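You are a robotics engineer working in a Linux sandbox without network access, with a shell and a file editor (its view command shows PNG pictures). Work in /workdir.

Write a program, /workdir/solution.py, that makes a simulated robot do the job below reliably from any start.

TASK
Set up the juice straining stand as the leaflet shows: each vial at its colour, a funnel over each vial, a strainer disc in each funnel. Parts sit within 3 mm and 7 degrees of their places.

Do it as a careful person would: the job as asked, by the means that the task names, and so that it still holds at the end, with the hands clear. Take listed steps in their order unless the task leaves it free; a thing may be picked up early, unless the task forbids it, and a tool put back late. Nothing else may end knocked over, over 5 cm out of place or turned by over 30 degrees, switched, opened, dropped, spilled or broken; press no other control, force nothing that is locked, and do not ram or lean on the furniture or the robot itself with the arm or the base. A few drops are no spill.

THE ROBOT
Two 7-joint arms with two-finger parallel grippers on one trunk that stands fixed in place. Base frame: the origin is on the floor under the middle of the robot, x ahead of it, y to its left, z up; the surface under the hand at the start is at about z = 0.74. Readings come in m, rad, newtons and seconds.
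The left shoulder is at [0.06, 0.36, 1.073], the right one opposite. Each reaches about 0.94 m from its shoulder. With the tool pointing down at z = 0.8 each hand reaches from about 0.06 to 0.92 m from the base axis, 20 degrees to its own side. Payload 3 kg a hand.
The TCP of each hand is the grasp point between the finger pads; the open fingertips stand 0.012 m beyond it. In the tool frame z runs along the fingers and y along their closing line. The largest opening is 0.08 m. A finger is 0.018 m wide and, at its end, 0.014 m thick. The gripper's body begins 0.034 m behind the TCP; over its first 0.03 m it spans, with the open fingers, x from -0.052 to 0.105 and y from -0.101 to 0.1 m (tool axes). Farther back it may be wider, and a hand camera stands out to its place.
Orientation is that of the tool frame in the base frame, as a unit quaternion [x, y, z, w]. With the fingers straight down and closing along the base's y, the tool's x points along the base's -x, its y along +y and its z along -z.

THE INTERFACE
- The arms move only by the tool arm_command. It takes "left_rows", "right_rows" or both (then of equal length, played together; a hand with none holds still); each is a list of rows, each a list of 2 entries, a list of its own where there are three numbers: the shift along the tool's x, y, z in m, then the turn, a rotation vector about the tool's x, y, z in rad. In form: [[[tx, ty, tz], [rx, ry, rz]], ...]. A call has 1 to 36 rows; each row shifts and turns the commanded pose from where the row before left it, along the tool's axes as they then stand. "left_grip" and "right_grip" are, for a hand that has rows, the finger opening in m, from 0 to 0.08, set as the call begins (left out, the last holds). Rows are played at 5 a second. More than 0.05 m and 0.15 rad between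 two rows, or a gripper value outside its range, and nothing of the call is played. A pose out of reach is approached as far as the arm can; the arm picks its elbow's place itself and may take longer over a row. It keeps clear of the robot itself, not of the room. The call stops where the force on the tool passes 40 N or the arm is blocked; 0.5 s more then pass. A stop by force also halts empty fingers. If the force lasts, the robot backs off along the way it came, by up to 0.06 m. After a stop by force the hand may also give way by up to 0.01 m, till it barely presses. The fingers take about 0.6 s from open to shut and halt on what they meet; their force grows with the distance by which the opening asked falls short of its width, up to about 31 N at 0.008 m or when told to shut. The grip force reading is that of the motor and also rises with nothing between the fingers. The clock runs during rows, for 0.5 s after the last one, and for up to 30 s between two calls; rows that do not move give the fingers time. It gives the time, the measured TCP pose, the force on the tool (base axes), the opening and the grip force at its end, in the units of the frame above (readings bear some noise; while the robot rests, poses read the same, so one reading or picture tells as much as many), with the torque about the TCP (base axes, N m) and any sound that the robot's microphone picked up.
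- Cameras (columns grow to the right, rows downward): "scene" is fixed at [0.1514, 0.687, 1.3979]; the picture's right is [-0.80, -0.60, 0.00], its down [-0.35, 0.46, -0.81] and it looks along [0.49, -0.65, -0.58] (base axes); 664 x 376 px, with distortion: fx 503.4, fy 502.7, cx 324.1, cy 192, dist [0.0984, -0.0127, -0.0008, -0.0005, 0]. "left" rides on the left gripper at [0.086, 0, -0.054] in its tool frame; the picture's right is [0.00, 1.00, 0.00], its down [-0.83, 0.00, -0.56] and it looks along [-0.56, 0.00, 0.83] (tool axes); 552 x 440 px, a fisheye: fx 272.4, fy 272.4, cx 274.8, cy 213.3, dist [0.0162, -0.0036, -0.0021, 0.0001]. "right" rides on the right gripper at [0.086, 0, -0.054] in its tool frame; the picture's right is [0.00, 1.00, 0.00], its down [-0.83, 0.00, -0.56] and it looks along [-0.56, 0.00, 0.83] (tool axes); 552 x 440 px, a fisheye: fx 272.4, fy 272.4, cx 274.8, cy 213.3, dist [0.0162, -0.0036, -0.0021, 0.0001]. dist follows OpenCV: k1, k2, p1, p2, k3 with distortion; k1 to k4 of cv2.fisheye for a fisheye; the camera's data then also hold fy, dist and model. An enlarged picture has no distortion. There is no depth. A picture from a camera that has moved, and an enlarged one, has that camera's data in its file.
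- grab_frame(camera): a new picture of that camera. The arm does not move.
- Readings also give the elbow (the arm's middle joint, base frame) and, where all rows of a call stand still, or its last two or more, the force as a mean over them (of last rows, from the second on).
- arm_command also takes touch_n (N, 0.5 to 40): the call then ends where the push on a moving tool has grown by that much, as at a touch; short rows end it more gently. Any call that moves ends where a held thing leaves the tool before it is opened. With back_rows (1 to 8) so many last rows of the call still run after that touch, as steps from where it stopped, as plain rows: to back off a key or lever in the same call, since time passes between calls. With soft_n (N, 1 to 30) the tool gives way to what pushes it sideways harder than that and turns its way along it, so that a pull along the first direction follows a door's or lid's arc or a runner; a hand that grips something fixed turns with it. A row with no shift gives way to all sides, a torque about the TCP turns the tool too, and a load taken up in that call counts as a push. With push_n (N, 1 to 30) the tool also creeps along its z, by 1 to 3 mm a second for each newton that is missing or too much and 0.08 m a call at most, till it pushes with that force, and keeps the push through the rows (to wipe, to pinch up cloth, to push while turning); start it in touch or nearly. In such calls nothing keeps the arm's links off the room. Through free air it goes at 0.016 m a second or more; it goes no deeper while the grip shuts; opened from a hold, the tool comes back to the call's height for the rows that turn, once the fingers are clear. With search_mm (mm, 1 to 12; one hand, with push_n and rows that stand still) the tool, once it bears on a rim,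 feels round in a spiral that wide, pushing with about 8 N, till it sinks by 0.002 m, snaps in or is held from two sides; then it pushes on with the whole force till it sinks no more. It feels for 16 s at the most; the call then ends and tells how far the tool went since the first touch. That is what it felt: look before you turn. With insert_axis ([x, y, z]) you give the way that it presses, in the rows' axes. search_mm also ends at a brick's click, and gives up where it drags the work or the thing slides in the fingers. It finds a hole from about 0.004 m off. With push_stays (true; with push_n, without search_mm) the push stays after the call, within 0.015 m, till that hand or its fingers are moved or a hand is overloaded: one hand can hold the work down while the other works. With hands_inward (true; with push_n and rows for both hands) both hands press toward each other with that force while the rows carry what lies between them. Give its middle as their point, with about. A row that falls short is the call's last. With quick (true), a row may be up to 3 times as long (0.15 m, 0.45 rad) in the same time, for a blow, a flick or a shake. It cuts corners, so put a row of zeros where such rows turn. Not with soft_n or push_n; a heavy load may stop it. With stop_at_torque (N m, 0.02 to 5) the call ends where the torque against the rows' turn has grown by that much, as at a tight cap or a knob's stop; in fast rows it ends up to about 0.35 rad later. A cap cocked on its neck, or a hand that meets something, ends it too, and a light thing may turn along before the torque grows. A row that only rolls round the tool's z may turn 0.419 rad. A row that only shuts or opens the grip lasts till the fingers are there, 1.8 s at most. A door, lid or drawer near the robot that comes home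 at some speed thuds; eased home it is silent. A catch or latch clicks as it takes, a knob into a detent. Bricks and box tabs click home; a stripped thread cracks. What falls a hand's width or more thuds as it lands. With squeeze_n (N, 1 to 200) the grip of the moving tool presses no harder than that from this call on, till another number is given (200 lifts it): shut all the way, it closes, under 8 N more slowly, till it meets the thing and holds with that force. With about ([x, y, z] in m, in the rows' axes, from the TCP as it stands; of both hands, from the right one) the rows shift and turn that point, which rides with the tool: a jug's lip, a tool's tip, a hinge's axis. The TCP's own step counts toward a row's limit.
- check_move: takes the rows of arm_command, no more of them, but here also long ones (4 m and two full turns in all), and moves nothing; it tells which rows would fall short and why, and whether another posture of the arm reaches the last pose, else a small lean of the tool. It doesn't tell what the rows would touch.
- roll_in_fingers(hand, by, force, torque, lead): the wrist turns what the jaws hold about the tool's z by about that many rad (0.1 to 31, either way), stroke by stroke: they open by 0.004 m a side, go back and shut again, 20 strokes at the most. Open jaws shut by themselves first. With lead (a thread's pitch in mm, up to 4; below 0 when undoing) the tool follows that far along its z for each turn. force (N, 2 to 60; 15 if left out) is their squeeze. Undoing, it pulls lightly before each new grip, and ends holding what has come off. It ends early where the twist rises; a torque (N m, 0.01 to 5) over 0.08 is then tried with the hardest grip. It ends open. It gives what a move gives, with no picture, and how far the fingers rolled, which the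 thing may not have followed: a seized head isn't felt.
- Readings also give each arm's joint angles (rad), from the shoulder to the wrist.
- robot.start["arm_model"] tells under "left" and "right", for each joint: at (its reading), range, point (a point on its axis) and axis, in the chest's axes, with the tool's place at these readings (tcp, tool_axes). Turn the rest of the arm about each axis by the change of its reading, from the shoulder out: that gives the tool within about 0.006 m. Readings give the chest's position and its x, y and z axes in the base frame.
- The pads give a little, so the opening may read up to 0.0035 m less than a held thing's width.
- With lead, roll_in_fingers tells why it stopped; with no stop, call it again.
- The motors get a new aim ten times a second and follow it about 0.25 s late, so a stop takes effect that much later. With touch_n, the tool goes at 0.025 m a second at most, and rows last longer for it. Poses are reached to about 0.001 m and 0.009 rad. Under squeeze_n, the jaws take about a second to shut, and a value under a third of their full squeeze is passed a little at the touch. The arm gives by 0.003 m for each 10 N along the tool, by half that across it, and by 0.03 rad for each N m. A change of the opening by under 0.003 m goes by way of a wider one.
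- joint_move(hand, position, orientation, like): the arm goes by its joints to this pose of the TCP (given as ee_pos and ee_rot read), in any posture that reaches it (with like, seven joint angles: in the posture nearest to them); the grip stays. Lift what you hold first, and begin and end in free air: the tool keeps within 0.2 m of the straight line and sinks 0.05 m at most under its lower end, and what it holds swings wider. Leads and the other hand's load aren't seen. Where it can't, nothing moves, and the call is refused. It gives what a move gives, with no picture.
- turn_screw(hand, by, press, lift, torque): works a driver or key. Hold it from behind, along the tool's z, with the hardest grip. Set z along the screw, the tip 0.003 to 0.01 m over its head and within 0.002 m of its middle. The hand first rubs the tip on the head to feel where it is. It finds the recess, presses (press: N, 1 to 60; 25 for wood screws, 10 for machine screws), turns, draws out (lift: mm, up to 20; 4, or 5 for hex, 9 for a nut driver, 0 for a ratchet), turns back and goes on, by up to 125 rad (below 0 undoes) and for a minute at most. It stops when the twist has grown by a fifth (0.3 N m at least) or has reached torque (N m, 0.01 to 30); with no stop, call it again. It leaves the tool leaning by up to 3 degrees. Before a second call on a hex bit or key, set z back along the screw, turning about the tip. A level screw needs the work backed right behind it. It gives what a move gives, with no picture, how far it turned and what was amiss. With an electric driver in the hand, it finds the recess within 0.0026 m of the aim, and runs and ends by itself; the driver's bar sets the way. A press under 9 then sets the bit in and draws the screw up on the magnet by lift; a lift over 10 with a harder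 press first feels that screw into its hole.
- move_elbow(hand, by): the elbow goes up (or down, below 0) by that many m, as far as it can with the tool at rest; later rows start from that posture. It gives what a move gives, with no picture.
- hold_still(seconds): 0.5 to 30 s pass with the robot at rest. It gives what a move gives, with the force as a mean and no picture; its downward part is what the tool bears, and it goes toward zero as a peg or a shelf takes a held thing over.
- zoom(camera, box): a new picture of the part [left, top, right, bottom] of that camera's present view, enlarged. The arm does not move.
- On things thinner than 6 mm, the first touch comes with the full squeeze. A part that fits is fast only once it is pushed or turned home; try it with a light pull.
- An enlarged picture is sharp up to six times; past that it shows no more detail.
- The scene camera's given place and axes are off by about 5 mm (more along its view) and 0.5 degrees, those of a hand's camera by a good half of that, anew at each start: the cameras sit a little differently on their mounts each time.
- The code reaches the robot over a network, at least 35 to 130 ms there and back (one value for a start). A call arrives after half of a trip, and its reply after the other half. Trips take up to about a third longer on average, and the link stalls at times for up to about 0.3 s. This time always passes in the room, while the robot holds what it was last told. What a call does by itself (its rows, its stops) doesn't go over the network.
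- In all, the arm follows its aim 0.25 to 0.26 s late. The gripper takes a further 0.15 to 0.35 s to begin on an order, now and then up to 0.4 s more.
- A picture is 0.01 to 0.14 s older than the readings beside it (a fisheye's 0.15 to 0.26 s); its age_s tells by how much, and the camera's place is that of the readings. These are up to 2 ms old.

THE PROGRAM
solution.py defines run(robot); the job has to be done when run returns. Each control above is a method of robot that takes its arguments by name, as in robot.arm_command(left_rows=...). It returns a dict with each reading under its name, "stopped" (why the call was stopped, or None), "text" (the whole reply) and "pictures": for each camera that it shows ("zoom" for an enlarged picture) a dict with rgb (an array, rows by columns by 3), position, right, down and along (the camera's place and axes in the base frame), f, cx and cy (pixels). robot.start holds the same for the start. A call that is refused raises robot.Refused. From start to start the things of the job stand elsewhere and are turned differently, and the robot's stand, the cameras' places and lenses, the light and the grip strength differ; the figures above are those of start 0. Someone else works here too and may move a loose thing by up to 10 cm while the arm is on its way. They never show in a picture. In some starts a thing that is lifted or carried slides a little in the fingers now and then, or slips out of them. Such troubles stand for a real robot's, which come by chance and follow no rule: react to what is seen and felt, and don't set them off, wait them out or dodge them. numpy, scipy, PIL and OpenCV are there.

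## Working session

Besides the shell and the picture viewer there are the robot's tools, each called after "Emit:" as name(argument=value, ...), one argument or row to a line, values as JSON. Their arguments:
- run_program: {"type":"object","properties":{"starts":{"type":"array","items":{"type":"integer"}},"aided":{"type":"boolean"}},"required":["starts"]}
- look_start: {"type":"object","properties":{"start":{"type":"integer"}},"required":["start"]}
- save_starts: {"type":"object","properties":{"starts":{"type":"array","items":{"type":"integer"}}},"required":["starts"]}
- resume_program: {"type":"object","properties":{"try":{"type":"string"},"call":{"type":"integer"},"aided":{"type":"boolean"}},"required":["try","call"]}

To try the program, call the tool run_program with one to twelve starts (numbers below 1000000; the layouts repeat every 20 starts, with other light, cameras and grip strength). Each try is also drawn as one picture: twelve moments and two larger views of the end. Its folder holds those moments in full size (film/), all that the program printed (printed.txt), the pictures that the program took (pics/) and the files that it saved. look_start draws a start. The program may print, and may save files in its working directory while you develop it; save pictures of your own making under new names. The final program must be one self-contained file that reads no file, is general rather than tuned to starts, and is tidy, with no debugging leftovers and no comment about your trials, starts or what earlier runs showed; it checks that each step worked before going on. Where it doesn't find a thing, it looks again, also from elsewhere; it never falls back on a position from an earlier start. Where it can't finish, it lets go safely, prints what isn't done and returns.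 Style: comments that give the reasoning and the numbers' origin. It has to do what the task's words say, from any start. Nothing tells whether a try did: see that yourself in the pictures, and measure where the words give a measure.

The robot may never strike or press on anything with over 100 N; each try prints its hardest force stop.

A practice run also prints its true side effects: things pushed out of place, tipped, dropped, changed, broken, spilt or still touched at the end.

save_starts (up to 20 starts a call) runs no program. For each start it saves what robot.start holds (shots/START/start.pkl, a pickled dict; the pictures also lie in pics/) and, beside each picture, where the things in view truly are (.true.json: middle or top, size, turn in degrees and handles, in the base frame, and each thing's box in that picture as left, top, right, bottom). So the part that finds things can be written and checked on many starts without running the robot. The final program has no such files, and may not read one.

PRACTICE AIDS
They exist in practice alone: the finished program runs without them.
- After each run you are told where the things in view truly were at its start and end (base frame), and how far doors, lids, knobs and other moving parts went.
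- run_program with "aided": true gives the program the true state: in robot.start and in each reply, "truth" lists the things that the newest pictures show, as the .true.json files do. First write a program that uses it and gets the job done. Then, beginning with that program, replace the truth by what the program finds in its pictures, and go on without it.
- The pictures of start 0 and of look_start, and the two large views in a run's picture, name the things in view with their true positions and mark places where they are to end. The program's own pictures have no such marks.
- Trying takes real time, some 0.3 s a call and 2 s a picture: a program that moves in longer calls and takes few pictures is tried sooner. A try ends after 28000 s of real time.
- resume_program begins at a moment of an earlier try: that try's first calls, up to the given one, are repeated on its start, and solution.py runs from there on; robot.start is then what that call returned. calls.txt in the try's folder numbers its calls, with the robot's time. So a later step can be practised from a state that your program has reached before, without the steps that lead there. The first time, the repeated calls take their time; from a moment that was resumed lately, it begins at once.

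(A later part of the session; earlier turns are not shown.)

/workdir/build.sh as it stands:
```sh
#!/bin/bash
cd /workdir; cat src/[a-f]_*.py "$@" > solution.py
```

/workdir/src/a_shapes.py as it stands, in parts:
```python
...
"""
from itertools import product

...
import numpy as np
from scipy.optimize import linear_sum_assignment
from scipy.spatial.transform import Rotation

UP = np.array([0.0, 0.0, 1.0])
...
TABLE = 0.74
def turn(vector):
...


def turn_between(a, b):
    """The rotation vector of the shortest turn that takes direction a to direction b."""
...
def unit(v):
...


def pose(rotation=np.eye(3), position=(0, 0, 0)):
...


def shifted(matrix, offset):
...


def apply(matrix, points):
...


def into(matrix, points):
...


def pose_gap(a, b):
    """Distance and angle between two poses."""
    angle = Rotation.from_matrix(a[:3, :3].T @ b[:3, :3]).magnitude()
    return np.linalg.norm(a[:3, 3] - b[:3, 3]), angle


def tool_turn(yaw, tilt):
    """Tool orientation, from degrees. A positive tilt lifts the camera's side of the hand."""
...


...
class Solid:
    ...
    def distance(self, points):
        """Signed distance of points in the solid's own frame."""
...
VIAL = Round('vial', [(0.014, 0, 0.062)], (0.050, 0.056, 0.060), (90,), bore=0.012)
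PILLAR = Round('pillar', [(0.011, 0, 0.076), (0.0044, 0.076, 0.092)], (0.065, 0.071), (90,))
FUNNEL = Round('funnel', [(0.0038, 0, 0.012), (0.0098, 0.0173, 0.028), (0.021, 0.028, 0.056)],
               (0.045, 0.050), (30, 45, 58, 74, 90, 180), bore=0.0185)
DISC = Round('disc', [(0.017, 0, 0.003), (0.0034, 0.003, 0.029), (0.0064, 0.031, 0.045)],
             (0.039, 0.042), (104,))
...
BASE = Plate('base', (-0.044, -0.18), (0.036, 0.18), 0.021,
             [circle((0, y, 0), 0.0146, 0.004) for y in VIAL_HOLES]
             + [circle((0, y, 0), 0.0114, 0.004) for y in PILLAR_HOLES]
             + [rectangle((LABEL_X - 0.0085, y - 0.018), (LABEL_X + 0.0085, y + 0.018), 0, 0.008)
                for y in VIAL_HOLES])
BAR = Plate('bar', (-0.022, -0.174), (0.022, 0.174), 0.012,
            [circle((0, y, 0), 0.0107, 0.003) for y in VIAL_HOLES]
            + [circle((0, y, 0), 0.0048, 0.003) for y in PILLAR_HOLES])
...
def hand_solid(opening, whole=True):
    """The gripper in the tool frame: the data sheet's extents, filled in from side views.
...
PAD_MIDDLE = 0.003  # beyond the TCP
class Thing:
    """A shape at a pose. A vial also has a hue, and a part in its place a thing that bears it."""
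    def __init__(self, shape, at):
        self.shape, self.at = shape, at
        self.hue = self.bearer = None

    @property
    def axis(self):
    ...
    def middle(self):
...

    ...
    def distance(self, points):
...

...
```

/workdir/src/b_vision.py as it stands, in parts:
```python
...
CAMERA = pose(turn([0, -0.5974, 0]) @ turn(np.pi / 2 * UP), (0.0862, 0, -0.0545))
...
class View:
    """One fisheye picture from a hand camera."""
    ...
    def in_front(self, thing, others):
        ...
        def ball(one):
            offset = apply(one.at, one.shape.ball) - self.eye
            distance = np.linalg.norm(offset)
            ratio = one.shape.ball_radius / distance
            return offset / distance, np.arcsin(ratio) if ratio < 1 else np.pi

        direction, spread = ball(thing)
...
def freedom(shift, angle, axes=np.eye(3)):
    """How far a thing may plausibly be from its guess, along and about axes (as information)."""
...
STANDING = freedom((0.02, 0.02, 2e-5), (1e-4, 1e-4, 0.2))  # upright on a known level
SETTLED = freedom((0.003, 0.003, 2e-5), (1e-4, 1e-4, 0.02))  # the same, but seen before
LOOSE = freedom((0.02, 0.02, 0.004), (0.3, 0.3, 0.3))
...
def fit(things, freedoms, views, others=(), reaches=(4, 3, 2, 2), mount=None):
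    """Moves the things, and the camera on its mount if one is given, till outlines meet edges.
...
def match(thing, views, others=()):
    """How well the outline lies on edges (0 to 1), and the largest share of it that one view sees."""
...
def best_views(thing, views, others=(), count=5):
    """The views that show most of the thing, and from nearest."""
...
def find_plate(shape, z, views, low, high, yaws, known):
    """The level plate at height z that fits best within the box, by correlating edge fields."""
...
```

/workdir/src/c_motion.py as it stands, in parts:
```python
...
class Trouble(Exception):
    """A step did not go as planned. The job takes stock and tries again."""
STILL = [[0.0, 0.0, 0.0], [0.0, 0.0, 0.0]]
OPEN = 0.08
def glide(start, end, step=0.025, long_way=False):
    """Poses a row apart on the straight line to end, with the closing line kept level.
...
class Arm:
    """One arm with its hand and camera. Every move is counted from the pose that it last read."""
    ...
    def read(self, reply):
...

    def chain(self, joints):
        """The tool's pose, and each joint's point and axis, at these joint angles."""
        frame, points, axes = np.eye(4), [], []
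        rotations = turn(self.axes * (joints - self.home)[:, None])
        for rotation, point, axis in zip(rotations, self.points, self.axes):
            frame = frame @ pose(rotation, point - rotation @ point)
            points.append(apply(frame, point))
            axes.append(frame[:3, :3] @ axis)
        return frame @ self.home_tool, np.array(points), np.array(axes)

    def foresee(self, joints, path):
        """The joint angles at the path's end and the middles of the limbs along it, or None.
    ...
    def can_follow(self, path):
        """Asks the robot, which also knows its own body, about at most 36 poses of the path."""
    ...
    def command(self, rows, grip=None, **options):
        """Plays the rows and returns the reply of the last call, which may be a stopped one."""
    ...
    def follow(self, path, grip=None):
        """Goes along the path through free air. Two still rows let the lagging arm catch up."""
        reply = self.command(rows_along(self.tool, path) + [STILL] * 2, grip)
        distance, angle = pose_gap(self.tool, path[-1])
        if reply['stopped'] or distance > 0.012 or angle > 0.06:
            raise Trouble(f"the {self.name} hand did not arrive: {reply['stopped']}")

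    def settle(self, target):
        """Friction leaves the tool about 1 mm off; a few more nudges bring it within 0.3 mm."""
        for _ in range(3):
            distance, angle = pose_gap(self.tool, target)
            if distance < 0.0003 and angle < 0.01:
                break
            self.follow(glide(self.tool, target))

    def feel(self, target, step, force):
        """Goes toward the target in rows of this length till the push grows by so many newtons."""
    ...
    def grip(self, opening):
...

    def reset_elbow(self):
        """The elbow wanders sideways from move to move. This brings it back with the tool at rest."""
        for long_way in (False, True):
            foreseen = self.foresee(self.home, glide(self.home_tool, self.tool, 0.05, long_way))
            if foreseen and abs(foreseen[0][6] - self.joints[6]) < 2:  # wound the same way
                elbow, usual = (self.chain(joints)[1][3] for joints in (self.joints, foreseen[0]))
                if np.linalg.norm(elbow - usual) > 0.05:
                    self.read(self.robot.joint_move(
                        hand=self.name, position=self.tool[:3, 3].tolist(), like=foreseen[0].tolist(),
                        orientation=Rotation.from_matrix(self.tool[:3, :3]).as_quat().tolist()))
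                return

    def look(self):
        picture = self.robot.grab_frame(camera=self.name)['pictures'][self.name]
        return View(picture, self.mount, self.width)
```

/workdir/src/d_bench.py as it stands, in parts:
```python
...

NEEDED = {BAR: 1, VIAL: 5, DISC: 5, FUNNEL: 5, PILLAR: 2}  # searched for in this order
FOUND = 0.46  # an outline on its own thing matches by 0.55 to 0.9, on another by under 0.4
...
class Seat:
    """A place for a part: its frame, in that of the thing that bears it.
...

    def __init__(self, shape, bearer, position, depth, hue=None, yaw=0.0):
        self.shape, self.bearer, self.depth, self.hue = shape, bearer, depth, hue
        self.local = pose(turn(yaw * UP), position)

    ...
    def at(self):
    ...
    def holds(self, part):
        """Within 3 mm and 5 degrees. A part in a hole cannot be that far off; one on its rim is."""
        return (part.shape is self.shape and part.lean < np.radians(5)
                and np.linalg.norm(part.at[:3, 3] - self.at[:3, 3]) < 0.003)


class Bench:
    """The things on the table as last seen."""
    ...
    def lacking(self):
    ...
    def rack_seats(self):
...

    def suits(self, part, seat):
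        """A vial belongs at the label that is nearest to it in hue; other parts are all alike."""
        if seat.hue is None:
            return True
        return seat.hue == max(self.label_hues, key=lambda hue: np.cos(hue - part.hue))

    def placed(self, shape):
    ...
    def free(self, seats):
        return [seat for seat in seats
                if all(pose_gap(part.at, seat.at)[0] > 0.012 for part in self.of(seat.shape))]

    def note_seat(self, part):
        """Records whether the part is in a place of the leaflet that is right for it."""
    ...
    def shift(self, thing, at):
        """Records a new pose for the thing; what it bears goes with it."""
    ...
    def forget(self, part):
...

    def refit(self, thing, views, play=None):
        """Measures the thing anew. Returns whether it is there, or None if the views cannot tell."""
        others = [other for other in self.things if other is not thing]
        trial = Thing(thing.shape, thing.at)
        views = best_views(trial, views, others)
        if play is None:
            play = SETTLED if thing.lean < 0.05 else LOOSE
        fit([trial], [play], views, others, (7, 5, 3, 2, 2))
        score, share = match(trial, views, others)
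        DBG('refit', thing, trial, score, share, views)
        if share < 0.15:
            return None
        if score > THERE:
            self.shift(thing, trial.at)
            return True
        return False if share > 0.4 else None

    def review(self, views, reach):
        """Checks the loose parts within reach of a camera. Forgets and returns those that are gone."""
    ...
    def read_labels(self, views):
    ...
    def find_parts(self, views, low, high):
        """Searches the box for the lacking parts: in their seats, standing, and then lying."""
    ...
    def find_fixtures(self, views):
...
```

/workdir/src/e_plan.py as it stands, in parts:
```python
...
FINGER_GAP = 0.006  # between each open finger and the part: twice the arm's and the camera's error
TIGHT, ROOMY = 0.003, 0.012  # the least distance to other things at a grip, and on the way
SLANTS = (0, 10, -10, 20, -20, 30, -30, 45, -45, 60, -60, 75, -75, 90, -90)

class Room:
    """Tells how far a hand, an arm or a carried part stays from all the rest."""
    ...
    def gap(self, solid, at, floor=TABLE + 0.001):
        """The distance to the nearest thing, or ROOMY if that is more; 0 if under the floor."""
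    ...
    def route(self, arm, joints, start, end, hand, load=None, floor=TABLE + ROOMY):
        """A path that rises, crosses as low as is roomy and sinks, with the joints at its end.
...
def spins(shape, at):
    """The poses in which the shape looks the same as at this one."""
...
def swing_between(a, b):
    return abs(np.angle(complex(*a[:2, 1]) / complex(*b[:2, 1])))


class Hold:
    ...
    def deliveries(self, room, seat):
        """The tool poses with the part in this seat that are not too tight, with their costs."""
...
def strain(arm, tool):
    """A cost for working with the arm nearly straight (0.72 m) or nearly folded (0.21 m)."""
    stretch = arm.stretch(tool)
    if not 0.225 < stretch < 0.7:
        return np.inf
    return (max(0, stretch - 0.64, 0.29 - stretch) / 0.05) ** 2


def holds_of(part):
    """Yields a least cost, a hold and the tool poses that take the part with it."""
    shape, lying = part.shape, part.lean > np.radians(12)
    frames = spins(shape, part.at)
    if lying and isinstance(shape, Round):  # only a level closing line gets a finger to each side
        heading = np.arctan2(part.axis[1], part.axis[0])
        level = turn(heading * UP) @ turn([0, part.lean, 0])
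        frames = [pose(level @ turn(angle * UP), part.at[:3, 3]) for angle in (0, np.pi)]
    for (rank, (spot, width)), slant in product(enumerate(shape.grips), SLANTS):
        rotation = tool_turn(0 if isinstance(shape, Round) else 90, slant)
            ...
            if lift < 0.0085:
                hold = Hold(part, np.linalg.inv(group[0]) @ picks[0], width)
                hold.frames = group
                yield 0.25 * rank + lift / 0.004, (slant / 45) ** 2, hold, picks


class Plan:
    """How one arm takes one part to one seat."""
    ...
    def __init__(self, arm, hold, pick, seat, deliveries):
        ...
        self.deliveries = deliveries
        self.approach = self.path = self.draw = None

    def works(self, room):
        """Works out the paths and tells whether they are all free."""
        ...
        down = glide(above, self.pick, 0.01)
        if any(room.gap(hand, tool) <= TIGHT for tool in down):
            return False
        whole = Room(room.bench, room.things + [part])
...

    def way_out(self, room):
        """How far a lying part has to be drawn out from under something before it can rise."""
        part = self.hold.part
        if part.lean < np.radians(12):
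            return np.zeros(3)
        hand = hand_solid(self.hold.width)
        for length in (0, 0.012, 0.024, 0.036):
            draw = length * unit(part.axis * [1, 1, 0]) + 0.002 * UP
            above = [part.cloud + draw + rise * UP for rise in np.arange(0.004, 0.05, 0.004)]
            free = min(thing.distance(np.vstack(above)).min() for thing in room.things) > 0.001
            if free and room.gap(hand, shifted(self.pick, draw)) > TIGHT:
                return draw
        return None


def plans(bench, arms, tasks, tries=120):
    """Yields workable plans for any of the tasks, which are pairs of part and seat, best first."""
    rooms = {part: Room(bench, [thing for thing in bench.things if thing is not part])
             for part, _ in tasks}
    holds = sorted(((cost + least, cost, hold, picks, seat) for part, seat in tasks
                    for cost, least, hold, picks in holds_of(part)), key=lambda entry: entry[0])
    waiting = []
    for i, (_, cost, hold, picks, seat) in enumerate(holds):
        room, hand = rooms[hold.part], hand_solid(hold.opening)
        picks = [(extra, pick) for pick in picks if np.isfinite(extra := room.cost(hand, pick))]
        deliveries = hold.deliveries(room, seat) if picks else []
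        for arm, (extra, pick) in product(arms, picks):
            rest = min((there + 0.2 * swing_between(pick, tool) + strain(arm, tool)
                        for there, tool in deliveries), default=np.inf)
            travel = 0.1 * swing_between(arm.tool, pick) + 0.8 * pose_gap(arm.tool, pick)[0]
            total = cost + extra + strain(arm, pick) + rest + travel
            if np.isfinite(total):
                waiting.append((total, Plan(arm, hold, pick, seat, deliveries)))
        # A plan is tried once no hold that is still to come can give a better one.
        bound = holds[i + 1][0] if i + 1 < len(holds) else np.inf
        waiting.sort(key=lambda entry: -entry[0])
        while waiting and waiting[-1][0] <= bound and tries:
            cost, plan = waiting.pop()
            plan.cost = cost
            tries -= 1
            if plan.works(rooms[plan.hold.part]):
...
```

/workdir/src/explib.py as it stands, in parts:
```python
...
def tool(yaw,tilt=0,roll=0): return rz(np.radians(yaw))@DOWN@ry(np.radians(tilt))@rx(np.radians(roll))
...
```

View /workdir/view/b.png

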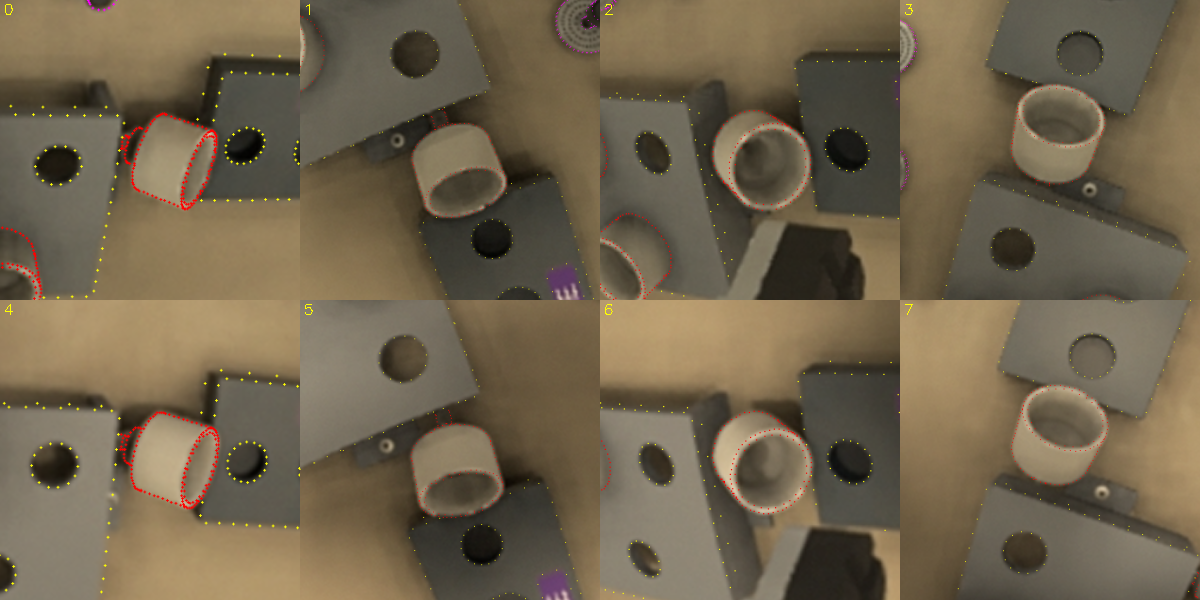

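```bash
cd /workdir; python - <<'E'
s=open('src/e_plan.py').read()
a=s.index('    def way_out'); b=s.index('def plans(')
s=s[:a]+'''    def way_out(self, room):
        """How a lying part has to be drawn out from under or between things before it can rise."""
        part, hand = self.hold.part, hand_solid(self.hold.width)
        if part.lean < LYING:
            return np.zeros(3)
        near = [thing for thing in room.things if thing.distance(part.cloud).min() < 0.06]

        def gaps(offsets):
            points = np.vstack([part.cloud + offset for offset in offsets])
            return np.array([thing.distance(points).min() for thing in near])

        allowed = np.minimum(gaps([0]), 0.001) - 0.0005  # it may touch what it leans on already
        for length, veer, rise in product((0, 0.006, 0.012, 0.024, 0.036), (0, 45, -45, 90, -90),
                                          (0.002, 0.008)):
            draw = length * turn(np.radians(veer) * UP) @ unit(part.axis * [1, 1, 0]) + rise * UP
            if (np.all(gaps(np.linspace(0, 1, 7)[:, None] * draw) > allowed)
                    and np.all(gaps(draw + np.arange(0, 0.05, 0.004)[:, None] * UP) > 0.002)
                    and room.gap(hand, shifted(self.pick, draw)) > TIGHT):
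                return draw
        return None


def plans(bench, arms, tasks, tries=120):
    """Yields workable plans for any of the tasks, which are pairs of part and seat, best first."""
    rooms = {part: Room(bench, [thing for thing in bench.things if thing is not part])
             for part, _ in tasks}
    holds = sorted(((cost + least, cost, hold, picks, seat) for part, seat in tasks
                    for cost, least, hold, picks in holds_of(part)), key=lambda entry: entry[0])
    waiting, known = [], {}
    for i, (_, cost, hold, picks, seat) in enumerate(holds):
        room, hand = rooms[hold.part], hand_solid(hold.opening)
        picks = [(extra, pick) for pick in picks if np.isfinite(extra := room.cost(hand, pick))]
        key = seat, hold.local.round(4).tobytes()
        if picks and key not in known:
            known[key] = hold.deliveries(room, seat)
        if picks and known[key]:
            tools = np.array([tool for _, tool in known[key]])
            for arm in arms:
                there = np.array([extra + strain(arm, tool) for extra, tool in known[key]])
                for extra, pick in picks:
                    travel = 0.1 * swing_between(pick, arm.tool) + 0.8 * distance(arm.tool, pick)
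                    total = (cost + extra + strain(arm, pick) + travel
                             + min(there + 0.2 * swing_between(pick, tools)))
                    if np.isfinite(total):
                        waiting.append((total, Plan(arm, hold, pick, seat, known[key])))
        # A plan is tried once no hold that is still to come can give a better one.
        bound = holds[i + 1][0] if i + 1 < len(holds) else np.inf
        waiting.sort(key=lambda entry: -entry[0])
        while waiting and waiting[-1][0] <= bound and tries:
            plan_cost, plan = waiting.pop()
            plan.cost = plan_cost
            tries -= 1
            if plan.works(rooms[plan.hold.part]):
                plan.tries = tries
                yield plan
        if not tries:
            return
'''
s=s.replace('''    return abs(np.angle(complex(*a[:2, 1]) / complex(*b[:2, 1])))
''','''    """The angle between the closing lines of a tool pose and of one or many others."""
    return abs(np.angle((b[..., 0, 1] + 1j * b[..., 1, 1]) / complex(*a[:2, 1])))
''')
s=s.replace("part.lean > np.radians(12)","part.lean > LYING")
s=s.replace("SLANTS = (","LYING = np.radians(12)  # a part that leans less is straightened by the closing pads\nSLANTS = (")
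s=s.replace("if not 0.225 < stretch < 0.7:","if not 0.225 < stretch < 0.716:")
s=s.replace("                hold.frames = group\n","")
s=s.replace("        self.approach = self.path = self.draw = None\n","        self.approach = self.path = self.draw = self.gap = None\n")
s=s.replace('''        if any(room.gap(hand, tool) <= TIGHT for tool in down):
''','''        self.gap = min(room.gap(hand, tool) for tool in down)
        if self.gap <= TIGHT:
''')
open('src/e_plan.py','w').write(s)

s=open('src/a_shapes.py').read()
s=s.replace('''def pose_gap(a, b):
    """Distance and angle between two poses."""
    angle = Rotation.from_matrix(a[:3, :3].T @ b[:3, :3]).magnitude()
    return np.linalg.norm(a[:3, 3] - b[:3, 3]), angle
''','''def distance(a, b):
    return np.linalg.norm(a[:3, 3] - b[:3, 3])


def angle_between(a, b):
    return Rotation.from_matrix(a[:3, :3].T @ b[:3, :3]).magnitude()
''')
open('src/a_shapes.py','w').write(s)
s=open('src/b_vision.py').read()
s=s.replace('''            distance = np.linalg.norm(offset)
            ratio = one.shape.ball_radius / distance
            return offset / distance, np.arcsin(ratio) if ratio < 1 else np.pi
''','''            ratio = one.shape.ball_radius / np.linalg.norm(offset)
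            return unit(offset), np.arcsin(ratio) if ratio < 1 else np.pi
''')
open('src/b_vision.py','w').write(s)

s=open('src/c_motion.py').read()
s=s.replace('''        distance, angle = pose_gap(self.tool, path[-1])
        if reply['stopped'] or distance > 0.012 or angle > 0.06:
''','''        if reply['stopped'] or not self.is_at(path[-1], 0.012, 0.06):
''')
s=s.replace('''            distance, angle = pose_gap(self.tool, target)
            if distance < 0.0003 and angle < 0.01:
''','''            if self.is_at(target, 0.0003, 0.01):
''')
s=s.replace('''    def chain(self''','''    def is_at(self, target, shift, angle):
        return distance(self.tool, target) < shift and angle_between(self.tool, target) < angle

    def chain(self''')
a=s.index('    def reset_elbow'); b=s.index('    def look(self)')
s=s[:a]+'''    def better_posture(self):
        """The usual joint angles for this pose if the elbow has wandered 5 cm from them, or None."""
        for long_way in (False, True):
            foreseen = self.foresee(self.home, glide(self.home_tool, self.tool, 0.05, long_way))
            if foreseen and abs(foreseen[0][6] - self.joints[6]) < 2:  # wound the same way
                elbow, usual = (self.chain(joints)[1][3] for joints in (self.joints, foreseen[0]))
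                return foreseen[0] if np.linalg.norm(elbow - usual) > 0.05 else None
        return None

    def take_posture(self, joints):
        orientation = Rotation.from_matrix(self.tool[:3, :3]).as_quat()
        self.read(self.robot.joint_move(hand=self.name, position=self.tool[:3, 3].tolist(),
                                        orientation=orientation.tolist(), like=joints.tolist()))

'''+s[b:]
open('src/c_motion.py','w').write(s)

s=open('src/d_bench.py').read()
s=s.replace("pose_gap(part.at, seat.at)[0] > 0.012","distance(part.at, seat.at) > 0.012")
s=s.replace('''        return (part.shape is self.shape and part.lean < np.radians(5)
                and np.linalg.norm(part.at[:3, 3] - self.at[:3, 3]) < 0.003)
''','''        return (part.shape is self.shape and part.lean < np.radians(5)
                and distance(part.at, self.at) < 0.003)
''')
s=s.replace("def __init__(self, shape, bearer, position, depth, hue=None, yaw=0.0):","def __init__(self, shape, bearer, position, depth, hue=None):").replace("self.local = pose(turn(yaw * UP), position)","self.local = pose(position=position)")
s=s.replace('''    def suits(self''','''    def spare_seats(self, part):
        """The nearest free places where the part can wait upright, out of the stand's way."""
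        if part.shape is FUNNEL:  # on the table it would stand on its thin stem
            return self.free(self.rack_seats())
        level = -BASE.thickness + (BAR.thickness if part.shape is BAR else 0)
        # 0.14 m beside the row of holes, the hand's body (0.101 m) clears what stands in them.
        spots = product((-0.14, 0.14), np.arange(-0.16, 0.17, 0.02) if part.shape is BAR
                        else np.arange(-0.45, 0.46, 0.03))
        seats = [Seat(part.shape, self.base, (x, y, level), 0) for x, y in spots]
        others = [thing for thing in self.things if thing is not part]
        seats = [seat for seat in seats if min(
            other.distance(apply(seat.at, part.shape.cloud)).min() for other in others) > 0.01]
        seats.sort(key=lambda seat: distance(seat.at, part.at))
        return [seat for side in (-1, 1)
                for seat in [seat for seat in seats if seat.local[0, 3] * side > 0][:4]]

    def as_built_up_to(self, part):
        """A copy that holds the part, and in their places all parts of the earlier steps."""
        bench = copy(self)
        bench.parts = [part]
        for shape in STEPS[:STEPS.index(part.shape)]:
            for seat in bench.seats(shape):
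                bench.parts.append(Thing(shape, seat.at))
                bench.parts[-1].bearer = seat.bearer
        return bench

    def suits(self''')
s=s.replace("NEEDED = {","STEPS = (VIAL, PILLAR, BAR, FUNNEL, DISC)  # the leaflet's order\nNEEDED = {")
open('src/d_bench.py','w').write(s)
s=open('src/a_shapes.py').read()
s=s.replace("from itertools import product","from copy import copy\nfrom itertools import product").replace("from scipy.optimize import linear_sum_assignment\n","")
open('src/a_shapes.py','w').write(s)
E
cat > src/f_job.py <<'E'


# ---------------------------------------------------------------------------------------------
# The job

# The first views, as x and y from the base's middle, yaw and tilt; y and yaw are mirrored for
# the right hand. At 0.21 m over the table the hand passes over all parts, and this close to
# the base it stays in front of the leaflet.
SURVEY = ((0, 0.16, -70, 10), (-0.06, 0.04, 0, 20), (-0.06, 0.36, 0, 25), (0.04, 0.38, 0, 0),
          (0.03, 0.25, 70, 10))
LOOKOUT = TABLE + 0.21


class Job:
    def __init__(self, robot):
        self.robot, self.bench = robot, Bench()
        self.arms = [Arm(robot, 'left'), Arm(robot, 'right')]
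        self.arm = None  # the arm at work; the other one rests
        self.hold = None  # how it holds a part, while it does
        self.scene = None  # where the last part was handled

    # Getting about with an empty hand

    def travel(self, target):
        """Goes there over everything that may stand on the table; False if there is no way."""
        arm, room = self.arm, Room(self.bench, self.bench.things)
        routed = room.route(arm, arm.joints, arm.tool, target, hand_solid(OPEN), floor=TABLE + 0.15)
        if routed and arm.can_follow(routed[0]):
            arm.follow(routed[0])
            return True
        return False

    def park(self):
        arm = self.arm
        if arm:
            rest = arm.rest(self.bench.wall)
            # Near the shoulder or at full stretch the hand cannot rise straight up to its rest.
            if not self.travel(rest) and not (self.travel(shifted(rest, -0.24 * UP))
                                              and self.travel(rest)):
                raise Trouble(f'the {arm.name} arm finds no way to its rest')
            self.tidy_posture()
        self.arm = None

    def use(self, arm):
        if arm is not self.arm:
            self.park()
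            self.arm = arm

    def tidy_posture(self):
        arm = self.arm
        if arm and arm.better_posture() is not None:
            if arm.tool[2, 3] > LOOKOUT or self.travel(pose(arm.tool[:3, :3],
                                                            (*arm.tool[:2, 3], LOOKOUT + 0.01))):
                if (joints := arm.better_posture()) is not None:
                    arm.take_posture(joints)

    # Looking

    def survey(self):
        """Finds the base, then sets the cameras right on it, then finds all else."""
        bench = self.bench
        views = [View(self.robot.start['pictures'][arm.name], arm.mount, arm.width)
                 for arm in self.arms]
        bench.base = self.find_base(views)
        x, y, _ = bench.base.middle
        left, right = self.arms
        right.follow(glide(right.tool, right.rest(bench.wall), 0.04), OPEN)
        for arm in (left, right):
            self.use(arm)
            for dx, dy, yaw, tilt in SURVEY:
                target = pose(tool_turn(arm.side * yaw, tilt),
                              (max(x + dx, 0.4), y + arm.side * dy, LOOKOUT))
                arm.follow(glide(arm.tool, target, 0.04), OPEN)
                views.append(arm.look())
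            fit([bench.base], [STANDING], [view for view in views if view.mount is arm.mount],
                reaches=(8, 6, 4, 3, 2, 2), mount=arm.mount)
        bench.read_labels(views)
        bench.find_fixtures(views)
        bench.find_parts(views, *bench.area)
        DBG('survey', self, views)

    def find_base(self, views):
        """Looks for the base in these views, and then from further places high above the table."""
        places = [(arm, x) for x in (0.45, 0.65) for arm in self.arms]
        while True:
            base, score = find_plate(BASE, TABLE + BASE.thickness, views, (0.25, -0.4), (0.95, 0.4),
                                     np.arange(-44, 45, 2), [])
            if score > 0.42:
                return base
            if not places:
                raise Trouble('the base is not to be seen')
            arm, x = places.pop(0)
            arm.follow(glide(arm.tool, pose(tool_turn(0, 15), (x, 0.2 * arm.side, 1.06)), 0.04))
            views.append(arm.look())

    def look_around(self, spot, count):
        """Up to so many views of this spot of the table, from different sides."""
        views = []
        arms = sorted(self.arms, key=lambda arm: -arm.side * (spot[1] - self.bench.base.middle[1])
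                      - 0.1 * (arm is self.arm))
        for arm, yaw, tilt in product(arms, (0, -85, -170, 70), (15,)):
            rotation = tool_turn(arm.side * yaw, tilt)
            sight = rotation @ CAMERA[:3, 2]
            for height in (0.26, 0.33):
                eye = np.r_[spot[:2], TABLE] + sight * height / sight[2]
                target = pose(rotation, eye - rotation @ CAMERA[:3, 3])
                if len(views) < count and np.isfinite(strain(arm, target)):
                    self.use(arm)
                    if self.travel(target):
                        views.append(arm.look())
                        break
        return views

    def take_stock(self):
        """Looks where the last part was handled and, while parts are lacking, ever more widely."""
        bench, views = self.bench, []
        low, high = bench.area
        x, y, _ = bench.base.middle
        tour = [(x + dx, y + dy) for dy in (-0.38, 0, 0.38) for dx in (-0.08, 0.16)]
        spot = tour[2] if self.scene is None else self.scene[:2]
        tour.sort(key=lambda place: np.linalg.norm(np.subtract(place, spot)))
        for places, count in (([spot], 3), (tour[:2], 2), (tour[2:], 2)):
            for place in places:
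                views += self.look_around(place, count)
            if bench.refit(bench.base, views) is False:
                base, score = find_plate(BASE, TABLE + BASE.thickness, views, low, high,
                                         np.arange(-44, 45, 2), [])
                if score > FOUND:
                    bench.shift(bench.base, base.at)
            bench.review(views, 0.4)
            bench.find_parts(views, low, high)
            DBG('stock', self, views)
            if not bench.lacking():
                return

    # Handling one part

    def choose(self, tasks):
        """The best plan that the robot agrees to, or None."""
        self.tidy_posture()
        for _, plan in zip(range(12), plans(self.bench, self.arms, tasks)):
            self.use(plan.arm)
            if plan.arm.can_follow(plan.path):
                return plan
            DBG('refused', plan)
        return None

    def pick(self, plan):
        arm, bench, hold, part = plan.arm, self.bench, plan.hold, plan.hold.part
        self.scene, planned = part.middle, Thing(part.shape, part.at)
        arm.follow(plan.approach, hold.opening)
        gone = bench.review([arm.look()], 0.3)
        if gone or np.linalg.norm(part.middle - planned.middle) > 0.006:
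            self.scene = gone[0].middle if gone else self.scene
            raise Trouble(f'the {(gone or [part])[0].shape.name} is not where it was')
        target = part.at @ np.linalg.inv(planned.at) @ plan.pick
        arm.follow(glide(arm.tool, shifted(target, 0.035 * UP)))
        arm.feel(target, 0.005, 6)
        DBG('at pick', arm, target)
        if not arm.is_at(target, 0.005, 0.05):
            raise Trouble(f'the fingers met something on their way down to the {part.shape.name}')
        bench.forget(part)
        arm.grip(0)
        # The pads centre the part between them; along them it stays where it stood.
        offset = into(arm.tool, target[:3, 3]) * [1, 0, 1]
        hold.local = hold.local @ pose(position=-offset)
        self.hold = hold
        self.check_grip()
        if plan.draw.any():
            arm.follow(glide(arm.tool, shifted(arm.tool, plan.draw), 0.004))

    def holding(self):
        """The pads give by up to 3.5 mm, so the opening reads that much less than the part."""
        return self.hold is not None and -0.0045 < self.arm.width - self.hold.width < 0.003

    def check_grip(self):
        if not self.holding():
            raise Trouble(f'the fingers do not hold the {self.hold.part.shape.name}')

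    def carry(self, seat):
        arm, hold, room = self.arm, self.hold, Room(self.bench, self.bench.things)
        path = hold.carry(room, arm, arm.joints, arm.tool, seat, hold.deliveries(room, seat))
        if not path:
            raise Trouble(f'there is no free way for the {hold.part.shape.name}')
        try:
            arm.follow(path)
        finally:
            self.scene = arm.tool[:3, 3]
        self.check_grip()

    def measure_held(self, view):
        """Where the part is in the fingers. It may have slid along the pads or swung between them."""
        hold, axes = self.hold, view.tool[:3, :3]
        play = freedom((0.004, 0.0004, 0.006), (0.015, 0.2, 0.015), axes)
        tried = []
        for slides, swings in ((((0, 0), (0, 0.008), (0, -0.008), (0, 0.016)), (0, -9, 9)),
                               (product((-0.007, 0, 0.007), (-0.008, 0, 0.008, 0.016, 0.024)),
                                range(-36, 37, 9))):
            for (across, along), swing in product(slides, swings):
                rotation = turn([0, np.radians(swing), 0])
                slip = pose(rotation, (across, 0, along) + PAD_MIDDLE * (UP - rotation[:, 2]))
                guess = Thing(hold.part.shape, view.tool @ slip @ np.linalg.inv(hold.local))
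                fit([guess], [play], [view], reaches=(12, 8, 5, 3, 2, 2))
                tried.append((match(guess, [view])[0], guess))
            score, best = max(tried, key=lambda pair: pair[0])
            if score > 0.55:
                break
        DBG('held', self, view, best, score, tried)
        if score < 0.3:
            raise Trouble(f'the {hold.part.shape.name} is not to be seen in the fingers')
        hold.part.at, hold.local = best.at, np.linalg.inv(best.at) @ view.tool

    def aim(self, seat):
        """Looks at the held part and its seat in one picture, so that the camera's errors cancel.

        Returns the tool pose, in the terms of the arm's readings, that puts the part in the seat.
        """
        arm, part, bench = self.arm, self.hold.part, self.bench
        view = arm.look()
        self.measure_held(view)
        if bench.refit(seat.bearer, [view], [part]) is False:
            self.scene = seat.at[:3, 3]
            raise Trouble(f'the {seat.bearer.shape.name} is not where it was')
        if part.shape is BAR:
            goal = min(spins(BAR, seat.at), key=lambda at: angle_between(at, part.at))
        else:
            goal = pose(turn(turn_between(part.axis, UP)) @ part.at[:3, :3], seat.at[:3, 3])
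        return goal @ np.linalg.inv(part.at) @ arm.tool

    def insert(self, seat, target):
        """Lowers the part by touch. True if it comes to rest at the seat's depth, within 2 mm."""
        arm = self.arm
        above = shifted(target, (seat.depth + 0.004) * UP)
        arm.feel(above, 0.004, 4)
        if not arm.is_at(above, 0.004, 0.05):
            return False
        arm.settle(above)
        DBG('above', arm, above)
        # The arm stops 0.25 s late; rows of 1.5 mm keep that to 2 mm, or some 6 N.
        reply = arm.feel(shifted(target, -0.004 * UP), 0.0015, 3)
        DBG('felt', arm, target, reply)
        self.check_grip()
        if arm.tool[2, 3] - target[2, 3] > 0.002 and seat.depth and seat.shape is not BAR:
            reply = arm.command([STILL] * 5, push_n=6, search_mm=3,
                                insert_axis=(-arm.tool[2, :3]).tolist())
            DBG('searched', arm, target, reply)
            self.check_grip()
        return abs(arm.tool[2, 3] - target[2, 3]) < 0.002 and arm.is_at(target, 0.006, 0.1)

    def place(self, seat):
        arm, hold, bench = self.arm, self.hold, self.bench
        self.carry(seat)
        for _ in range(5):
            target = self.aim(seat)
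            hover = shifted(target, (seat.depth + ROOMY + 0.004) * UP)
            roomy = Room(bench, bench.things).gap(hand_solid(hold.opening), target) > TIGHT / 2
            if not roomy or not arm.is_at(hover, 0.02, 0.1):  # the part has slipped by much
                self.carry(seat)
            elif self.insert(seat, target):
                break
            else:
                arm.follow(glide(arm.tool, shifted(arm.tool, (hover - arm.tool)[2, 3] * UP), 0.008))
        else:
            raise Trouble(f'the {hold.part.shape.name} does not go into its place')
        part = hold.part
        part.at = target @ np.linalg.inv(hold.local)
        part.at = pose(turn(turn_between(part.axis, UP)) @ part.at[:3, :3], seat.at[:3, 3])
        bench.parts.append(part)
        self.let_go()
        view = arm.look()
        bench.refit(seat.bearer, [view])
        if bench.refit(part, [view]) is False:
            bench.forget(part)
        elif seat.holds(part):
            DBG('placed', self, part, seat, view)
            bench.note_seat(part)
            return
        raise Trouble(f'the {part.shape.name} did not stay in its place')

    def let_go(self):
        """Opens the fingers a little and draws the hand straight up."""
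        arm = self.arm
        if self.hold:
            arm.grip(min(OPEN, max(arm.width, self.hold.width) + 2 * FINGER_GAP))
        self.hold = None
        arm.follow(glide(arm.tool, shifted(arm.tool, 0.045 * UP), 0.012))

    def move(self, tasks):
        """Carries out one of the tasks. False if there is no plan for any."""
        plan = self.choose(tasks) if tasks else None
        if plan:
            DBG('plan', self, plan)
            self.pick(plan)
            self.place(plan.seat)
        return plan is not None

    # The order of work

    def clear_the_way(self, step):
        """Moves aside a part of a later step that the stand would hem in; False if there is none."""
        bench = self.bench
        for shape in STEPS[STEPS.index(step) + 1:]:
            for part in bench.loose(shape):
                if bench.base.distance(part.cloud).min() < 0.11 and not part.vetted:
                    part.vetted, later = True, bench.as_built_up_to(part)
                    plan = next(plans(later, self.arms, [(part, later.seats(shape)[0])], 30), None)
                    if (not plan or plan.gap < 0.006) and self.move(
                            [(part, seat) for seat in bench.spare_seats(part)]):
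                        return True
        return False

    def advance(self, step):
        """Puts one part of this step in its place, or moves one to where that will be possible."""
        bench = self.bench
        loose, seats = bench.loose(step), bench.free(bench.seats(step))
        if step in (FUNNEL, DISC):
            seats = seats[:1]  # from left to right, so the right hand has room beside each
        lying = [part for part in loose if part.lean > LYING]
        # Lying parts need a slanted hand at the stand, so they go first, while there is room.
        for parts in (lying, loose):
            if self.move([(part, seat) for part, seat in product(parts, seats)
                          if bench.suits(part, seat)]):
                return
        if not any(self.move([(part, seat) for seat in bench.spare_seats(part)]) for part in loose):
            raise Trouble(f'there is no way to get a {step.name} to its place')

    def recover(self):
        """Sets down what the hand still holds, frees the hand and finds out how things stand."""
        if self.arm:
            self.arm.read(self.robot.hold_still(seconds=1))  # what fell comes to rest meanwhile
            if self.holding():
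                self.set_down()
            else:
                self.let_go()
        self.take_stock()

    def set_down(self):
        arm, hold, room = self.arm, self.hold, Room(self.bench, self.bench.things)
        hold.part.at = arm.tool @ np.linalg.inv(hold.local)
        for seat in self.bench.spare_seats(hold.part):
            if hold.carry(room, arm, arm.joints, arm.tool, seat, hold.deliveries(room, seat)):
                self.place(seat)
                return
        self.put_down_here()

    def put_down_here(self):
        arm = self.arm
        arm.feel(pose(arm.tool[:3, :3], (*arm.tool[:2, 3], TABLE + 0.012)), 0.003, 3)
        self.let_go()

    def undone(self):
        return [shape for shape in STEPS if len(self.bench.placed(shape)) < NEEDED[shape]]

    def work(self):
        self.survey()
        troubled = bool(self.bench.lacking())
        for _ in range(70):  # 18 parts, and ample room for second tries
            try:
                if troubled:
                    self.recover()
                troubled = False
                if not self.undone():
                    return
                step = self.undone()[0]
                if not self.bench.loose(step):
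                    print(f'A {step.name} is not to be found.')
                    return
                if not self.clear_the_way(step):
                    self.advance(step)
            except (Trouble, self.robot.Refused) as trouble:
                print(f'Trying again: {trouble}.')
                troubled = True
                DBG('trouble', self, trouble)


def run(robot):
    job = Job(robot)
    try:
        job.work()
        if job.holding():
            job.put_down_here()
        job.park()
    except (Trouble, robot.Refused) as trouble:
        print(f'Stopped: {trouble}.')
    for shape in job.undone():
        print(f'Not done: {NEEDED[shape] - len(job.bench.placed(shape))} x {shape.name}.')
    if not job.undone():
        print('The stand is set up.')
    DBG('end', job)
E
python - <<'E'
s=open('/workdir/src/d_bench.py').read()
s=s.replace('''    def refit(self, thing, views, play=None):''','''    def refit(self, thing, views, held=()):''')
s=s.replace('''        others = [other for other in self.things if other is not thing]
        trial = Thing(thing.shape, thing.at)
        views = best_views(trial, views, others)
        if play is None:
            play = SETTLED if thing.lean < 0.05 else LOOSE
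        fit([trial], [play], views, others, (7, 5, 3, 2, 2))
''','''        others = [other for other in self.things if other is not thing] + list(held)
        trial = Thing(thing.shape, thing.at)
        views = best_views(trial, views, others)
        fit([trial], [SETTLED if thing.lean < 0.05 else LOOSE], views, others, (7, 5, 3, 2, 2))
''')
open('/workdir/src/d_bench.py','w').write(s)
s=open('/workdir/src/a_shapes.py').read()
s=s.replace("        self.hue = self.bearer = None\n","        self.hue = self.bearer = None\n        self.vetted = False  # whether it is known to stay within reach as the stand grows\n")
open('/workdir/src/a_shapes.py','w').write(s)
E
cat > src/dev_on.py <<'E'


import pickle as _pk, time as _time
np.set_printoptions(precision=4, suppress=True, linewidth=220)
_LOG = []; _T = [0]; _PIC = [0]; _run = run; _read = Arm.read; _init = View.__init__
def _r(self, reply): _read(self, reply); _T[0] = reply['time_s']; self.reply = reply
Arm.read = _r
def _i(self, picture, mount, opening):
    _init(self, picture, mount, opening); self.n = len(_LOG)
    _LOG.append(dict(pic={k: v for k, v in picture.items()}, opening=opening, mount=mount, t=_T[0], things=[(t.shape.name, t.at.copy(), t.hue, t.bearer is not None) for t in _JOB[0].bench.things] if _JOB else [], held=[(_JOB[0].hold.part.shape.name, _JOB[0].hold.local.copy())] if _JOB and _JOB[0].hold else []))
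View.__init__ = _i
_JOB = []; _jinit = Job.__init__
def _j(self, robot): _jinit(self, robot); _JOB.append(self)
Job.__init__ = _j
def _yt(T): return f'{np.degrees(np.arctan2(-T[0,1],T[1,1])):.0f}/{np.degrees(np.arctan2(T[2,0],-T[2,2])):.0f}'
def _mm(v): return '(' + ' '.join(f'{x*1e3:.1f}' for x in v) + ')'
def _save():
    _pk.dump([dict(e, mount=e['mount'].error) for e in _LOG], open('log.pkl', 'wb'))
def DBG(kind, *a):
    p = lambda *x: print(f'{_T[0]:6.1f}', kind, *x, flush=True)
    if kind == 'refit':
        thing, trial, score, share, views = a
        p(thing.shape.name, thing.middle.round(3), _mm(trial.middle - thing.middle), f'sc {score:.2f} sh {share:.2f}', [v.n for v in views], 'placed' if thing.bearer else '', f'd {min([np.linalg.norm(v.eye-thing.middle) for v in views],default=0):.2f}')
    elif kind in ('survey', 'stock'):
        job, views = a; b = job.bench
        p('views', [v.n for v in views], 'base', b.base.middle, 'lack', [s.name for s in b.lacking()], 'rack', b.rack is not None, 'leaflet', b.leaflet is not None)
        for t in b.parts: print('      ', t.shape.name, t.middle, f'lean {np.degrees(t.lean):.0f} sc {getattr(t,"score",0):.2f}', 'placed' if t.bearer else '')
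        _save()
    elif kind in ('plan', 'refused'):
        plan = a[-1]; part = plan.hold.part
        p(part.shape.name, part.middle.round(3), f'lean {np.degrees(part.lean):.0f}', plan.arm.name, f'cost {plan.cost:.1f} gap {plan.gap*1e3:.0f} {_yt(plan.pick)}>{_yt(plan.path[-1])} to', plan.seat.at[:3, 3].round(3), 'draw', _mm(plan.draw), 'q', plan.arm.joints.round(2))
    elif kind in ('at pick', 'above', 'felt', 'searched'):
        arm, target = a[:2]
        p(_mm(arm.tool[:3, 3] - target[:3, 3]), f'{angle_between(arm.tool,target)*1e3:.0f} mrad F', arm.reply[arm.name + '_wrist_force'], 'w', arm.width, (a[2]['stopped'] or '')[:230 if kind == 'searched' else 40] if len(a) > 2 else '')
    elif kind == 'held':
        job, view, best, score, tried = a
        d = np.linalg.inv(view.tool) @ best.at @ job.hold.local
        p(best.shape.name, f'view {view.n} sc {score:.2f} of {len(tried)} slip', _mm(d[:3, 3]), np.degrees(Rotation.from_matrix(d[:3, :3]).as_rotvec()).round(1), 'w', job.arm.width)
    elif kind == 'placed':
        job, part, seat, view = a
        p(part.shape.name, _mm(part.at[:3, 3] - seat.at[:3, 3]), f'view {view.n}', 'base', job.bench.base.middle)
    elif kind == 'trouble':
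        p(a[1]); _save(); _TR.append(1)
        if len(_TR) > 7: raise SystemExit
    elif kind == 'end':
        p(); _save()
_TR = []
E
./build.sh src/dev_on.py; python -c "import solution"
```

```text
(no output)
```

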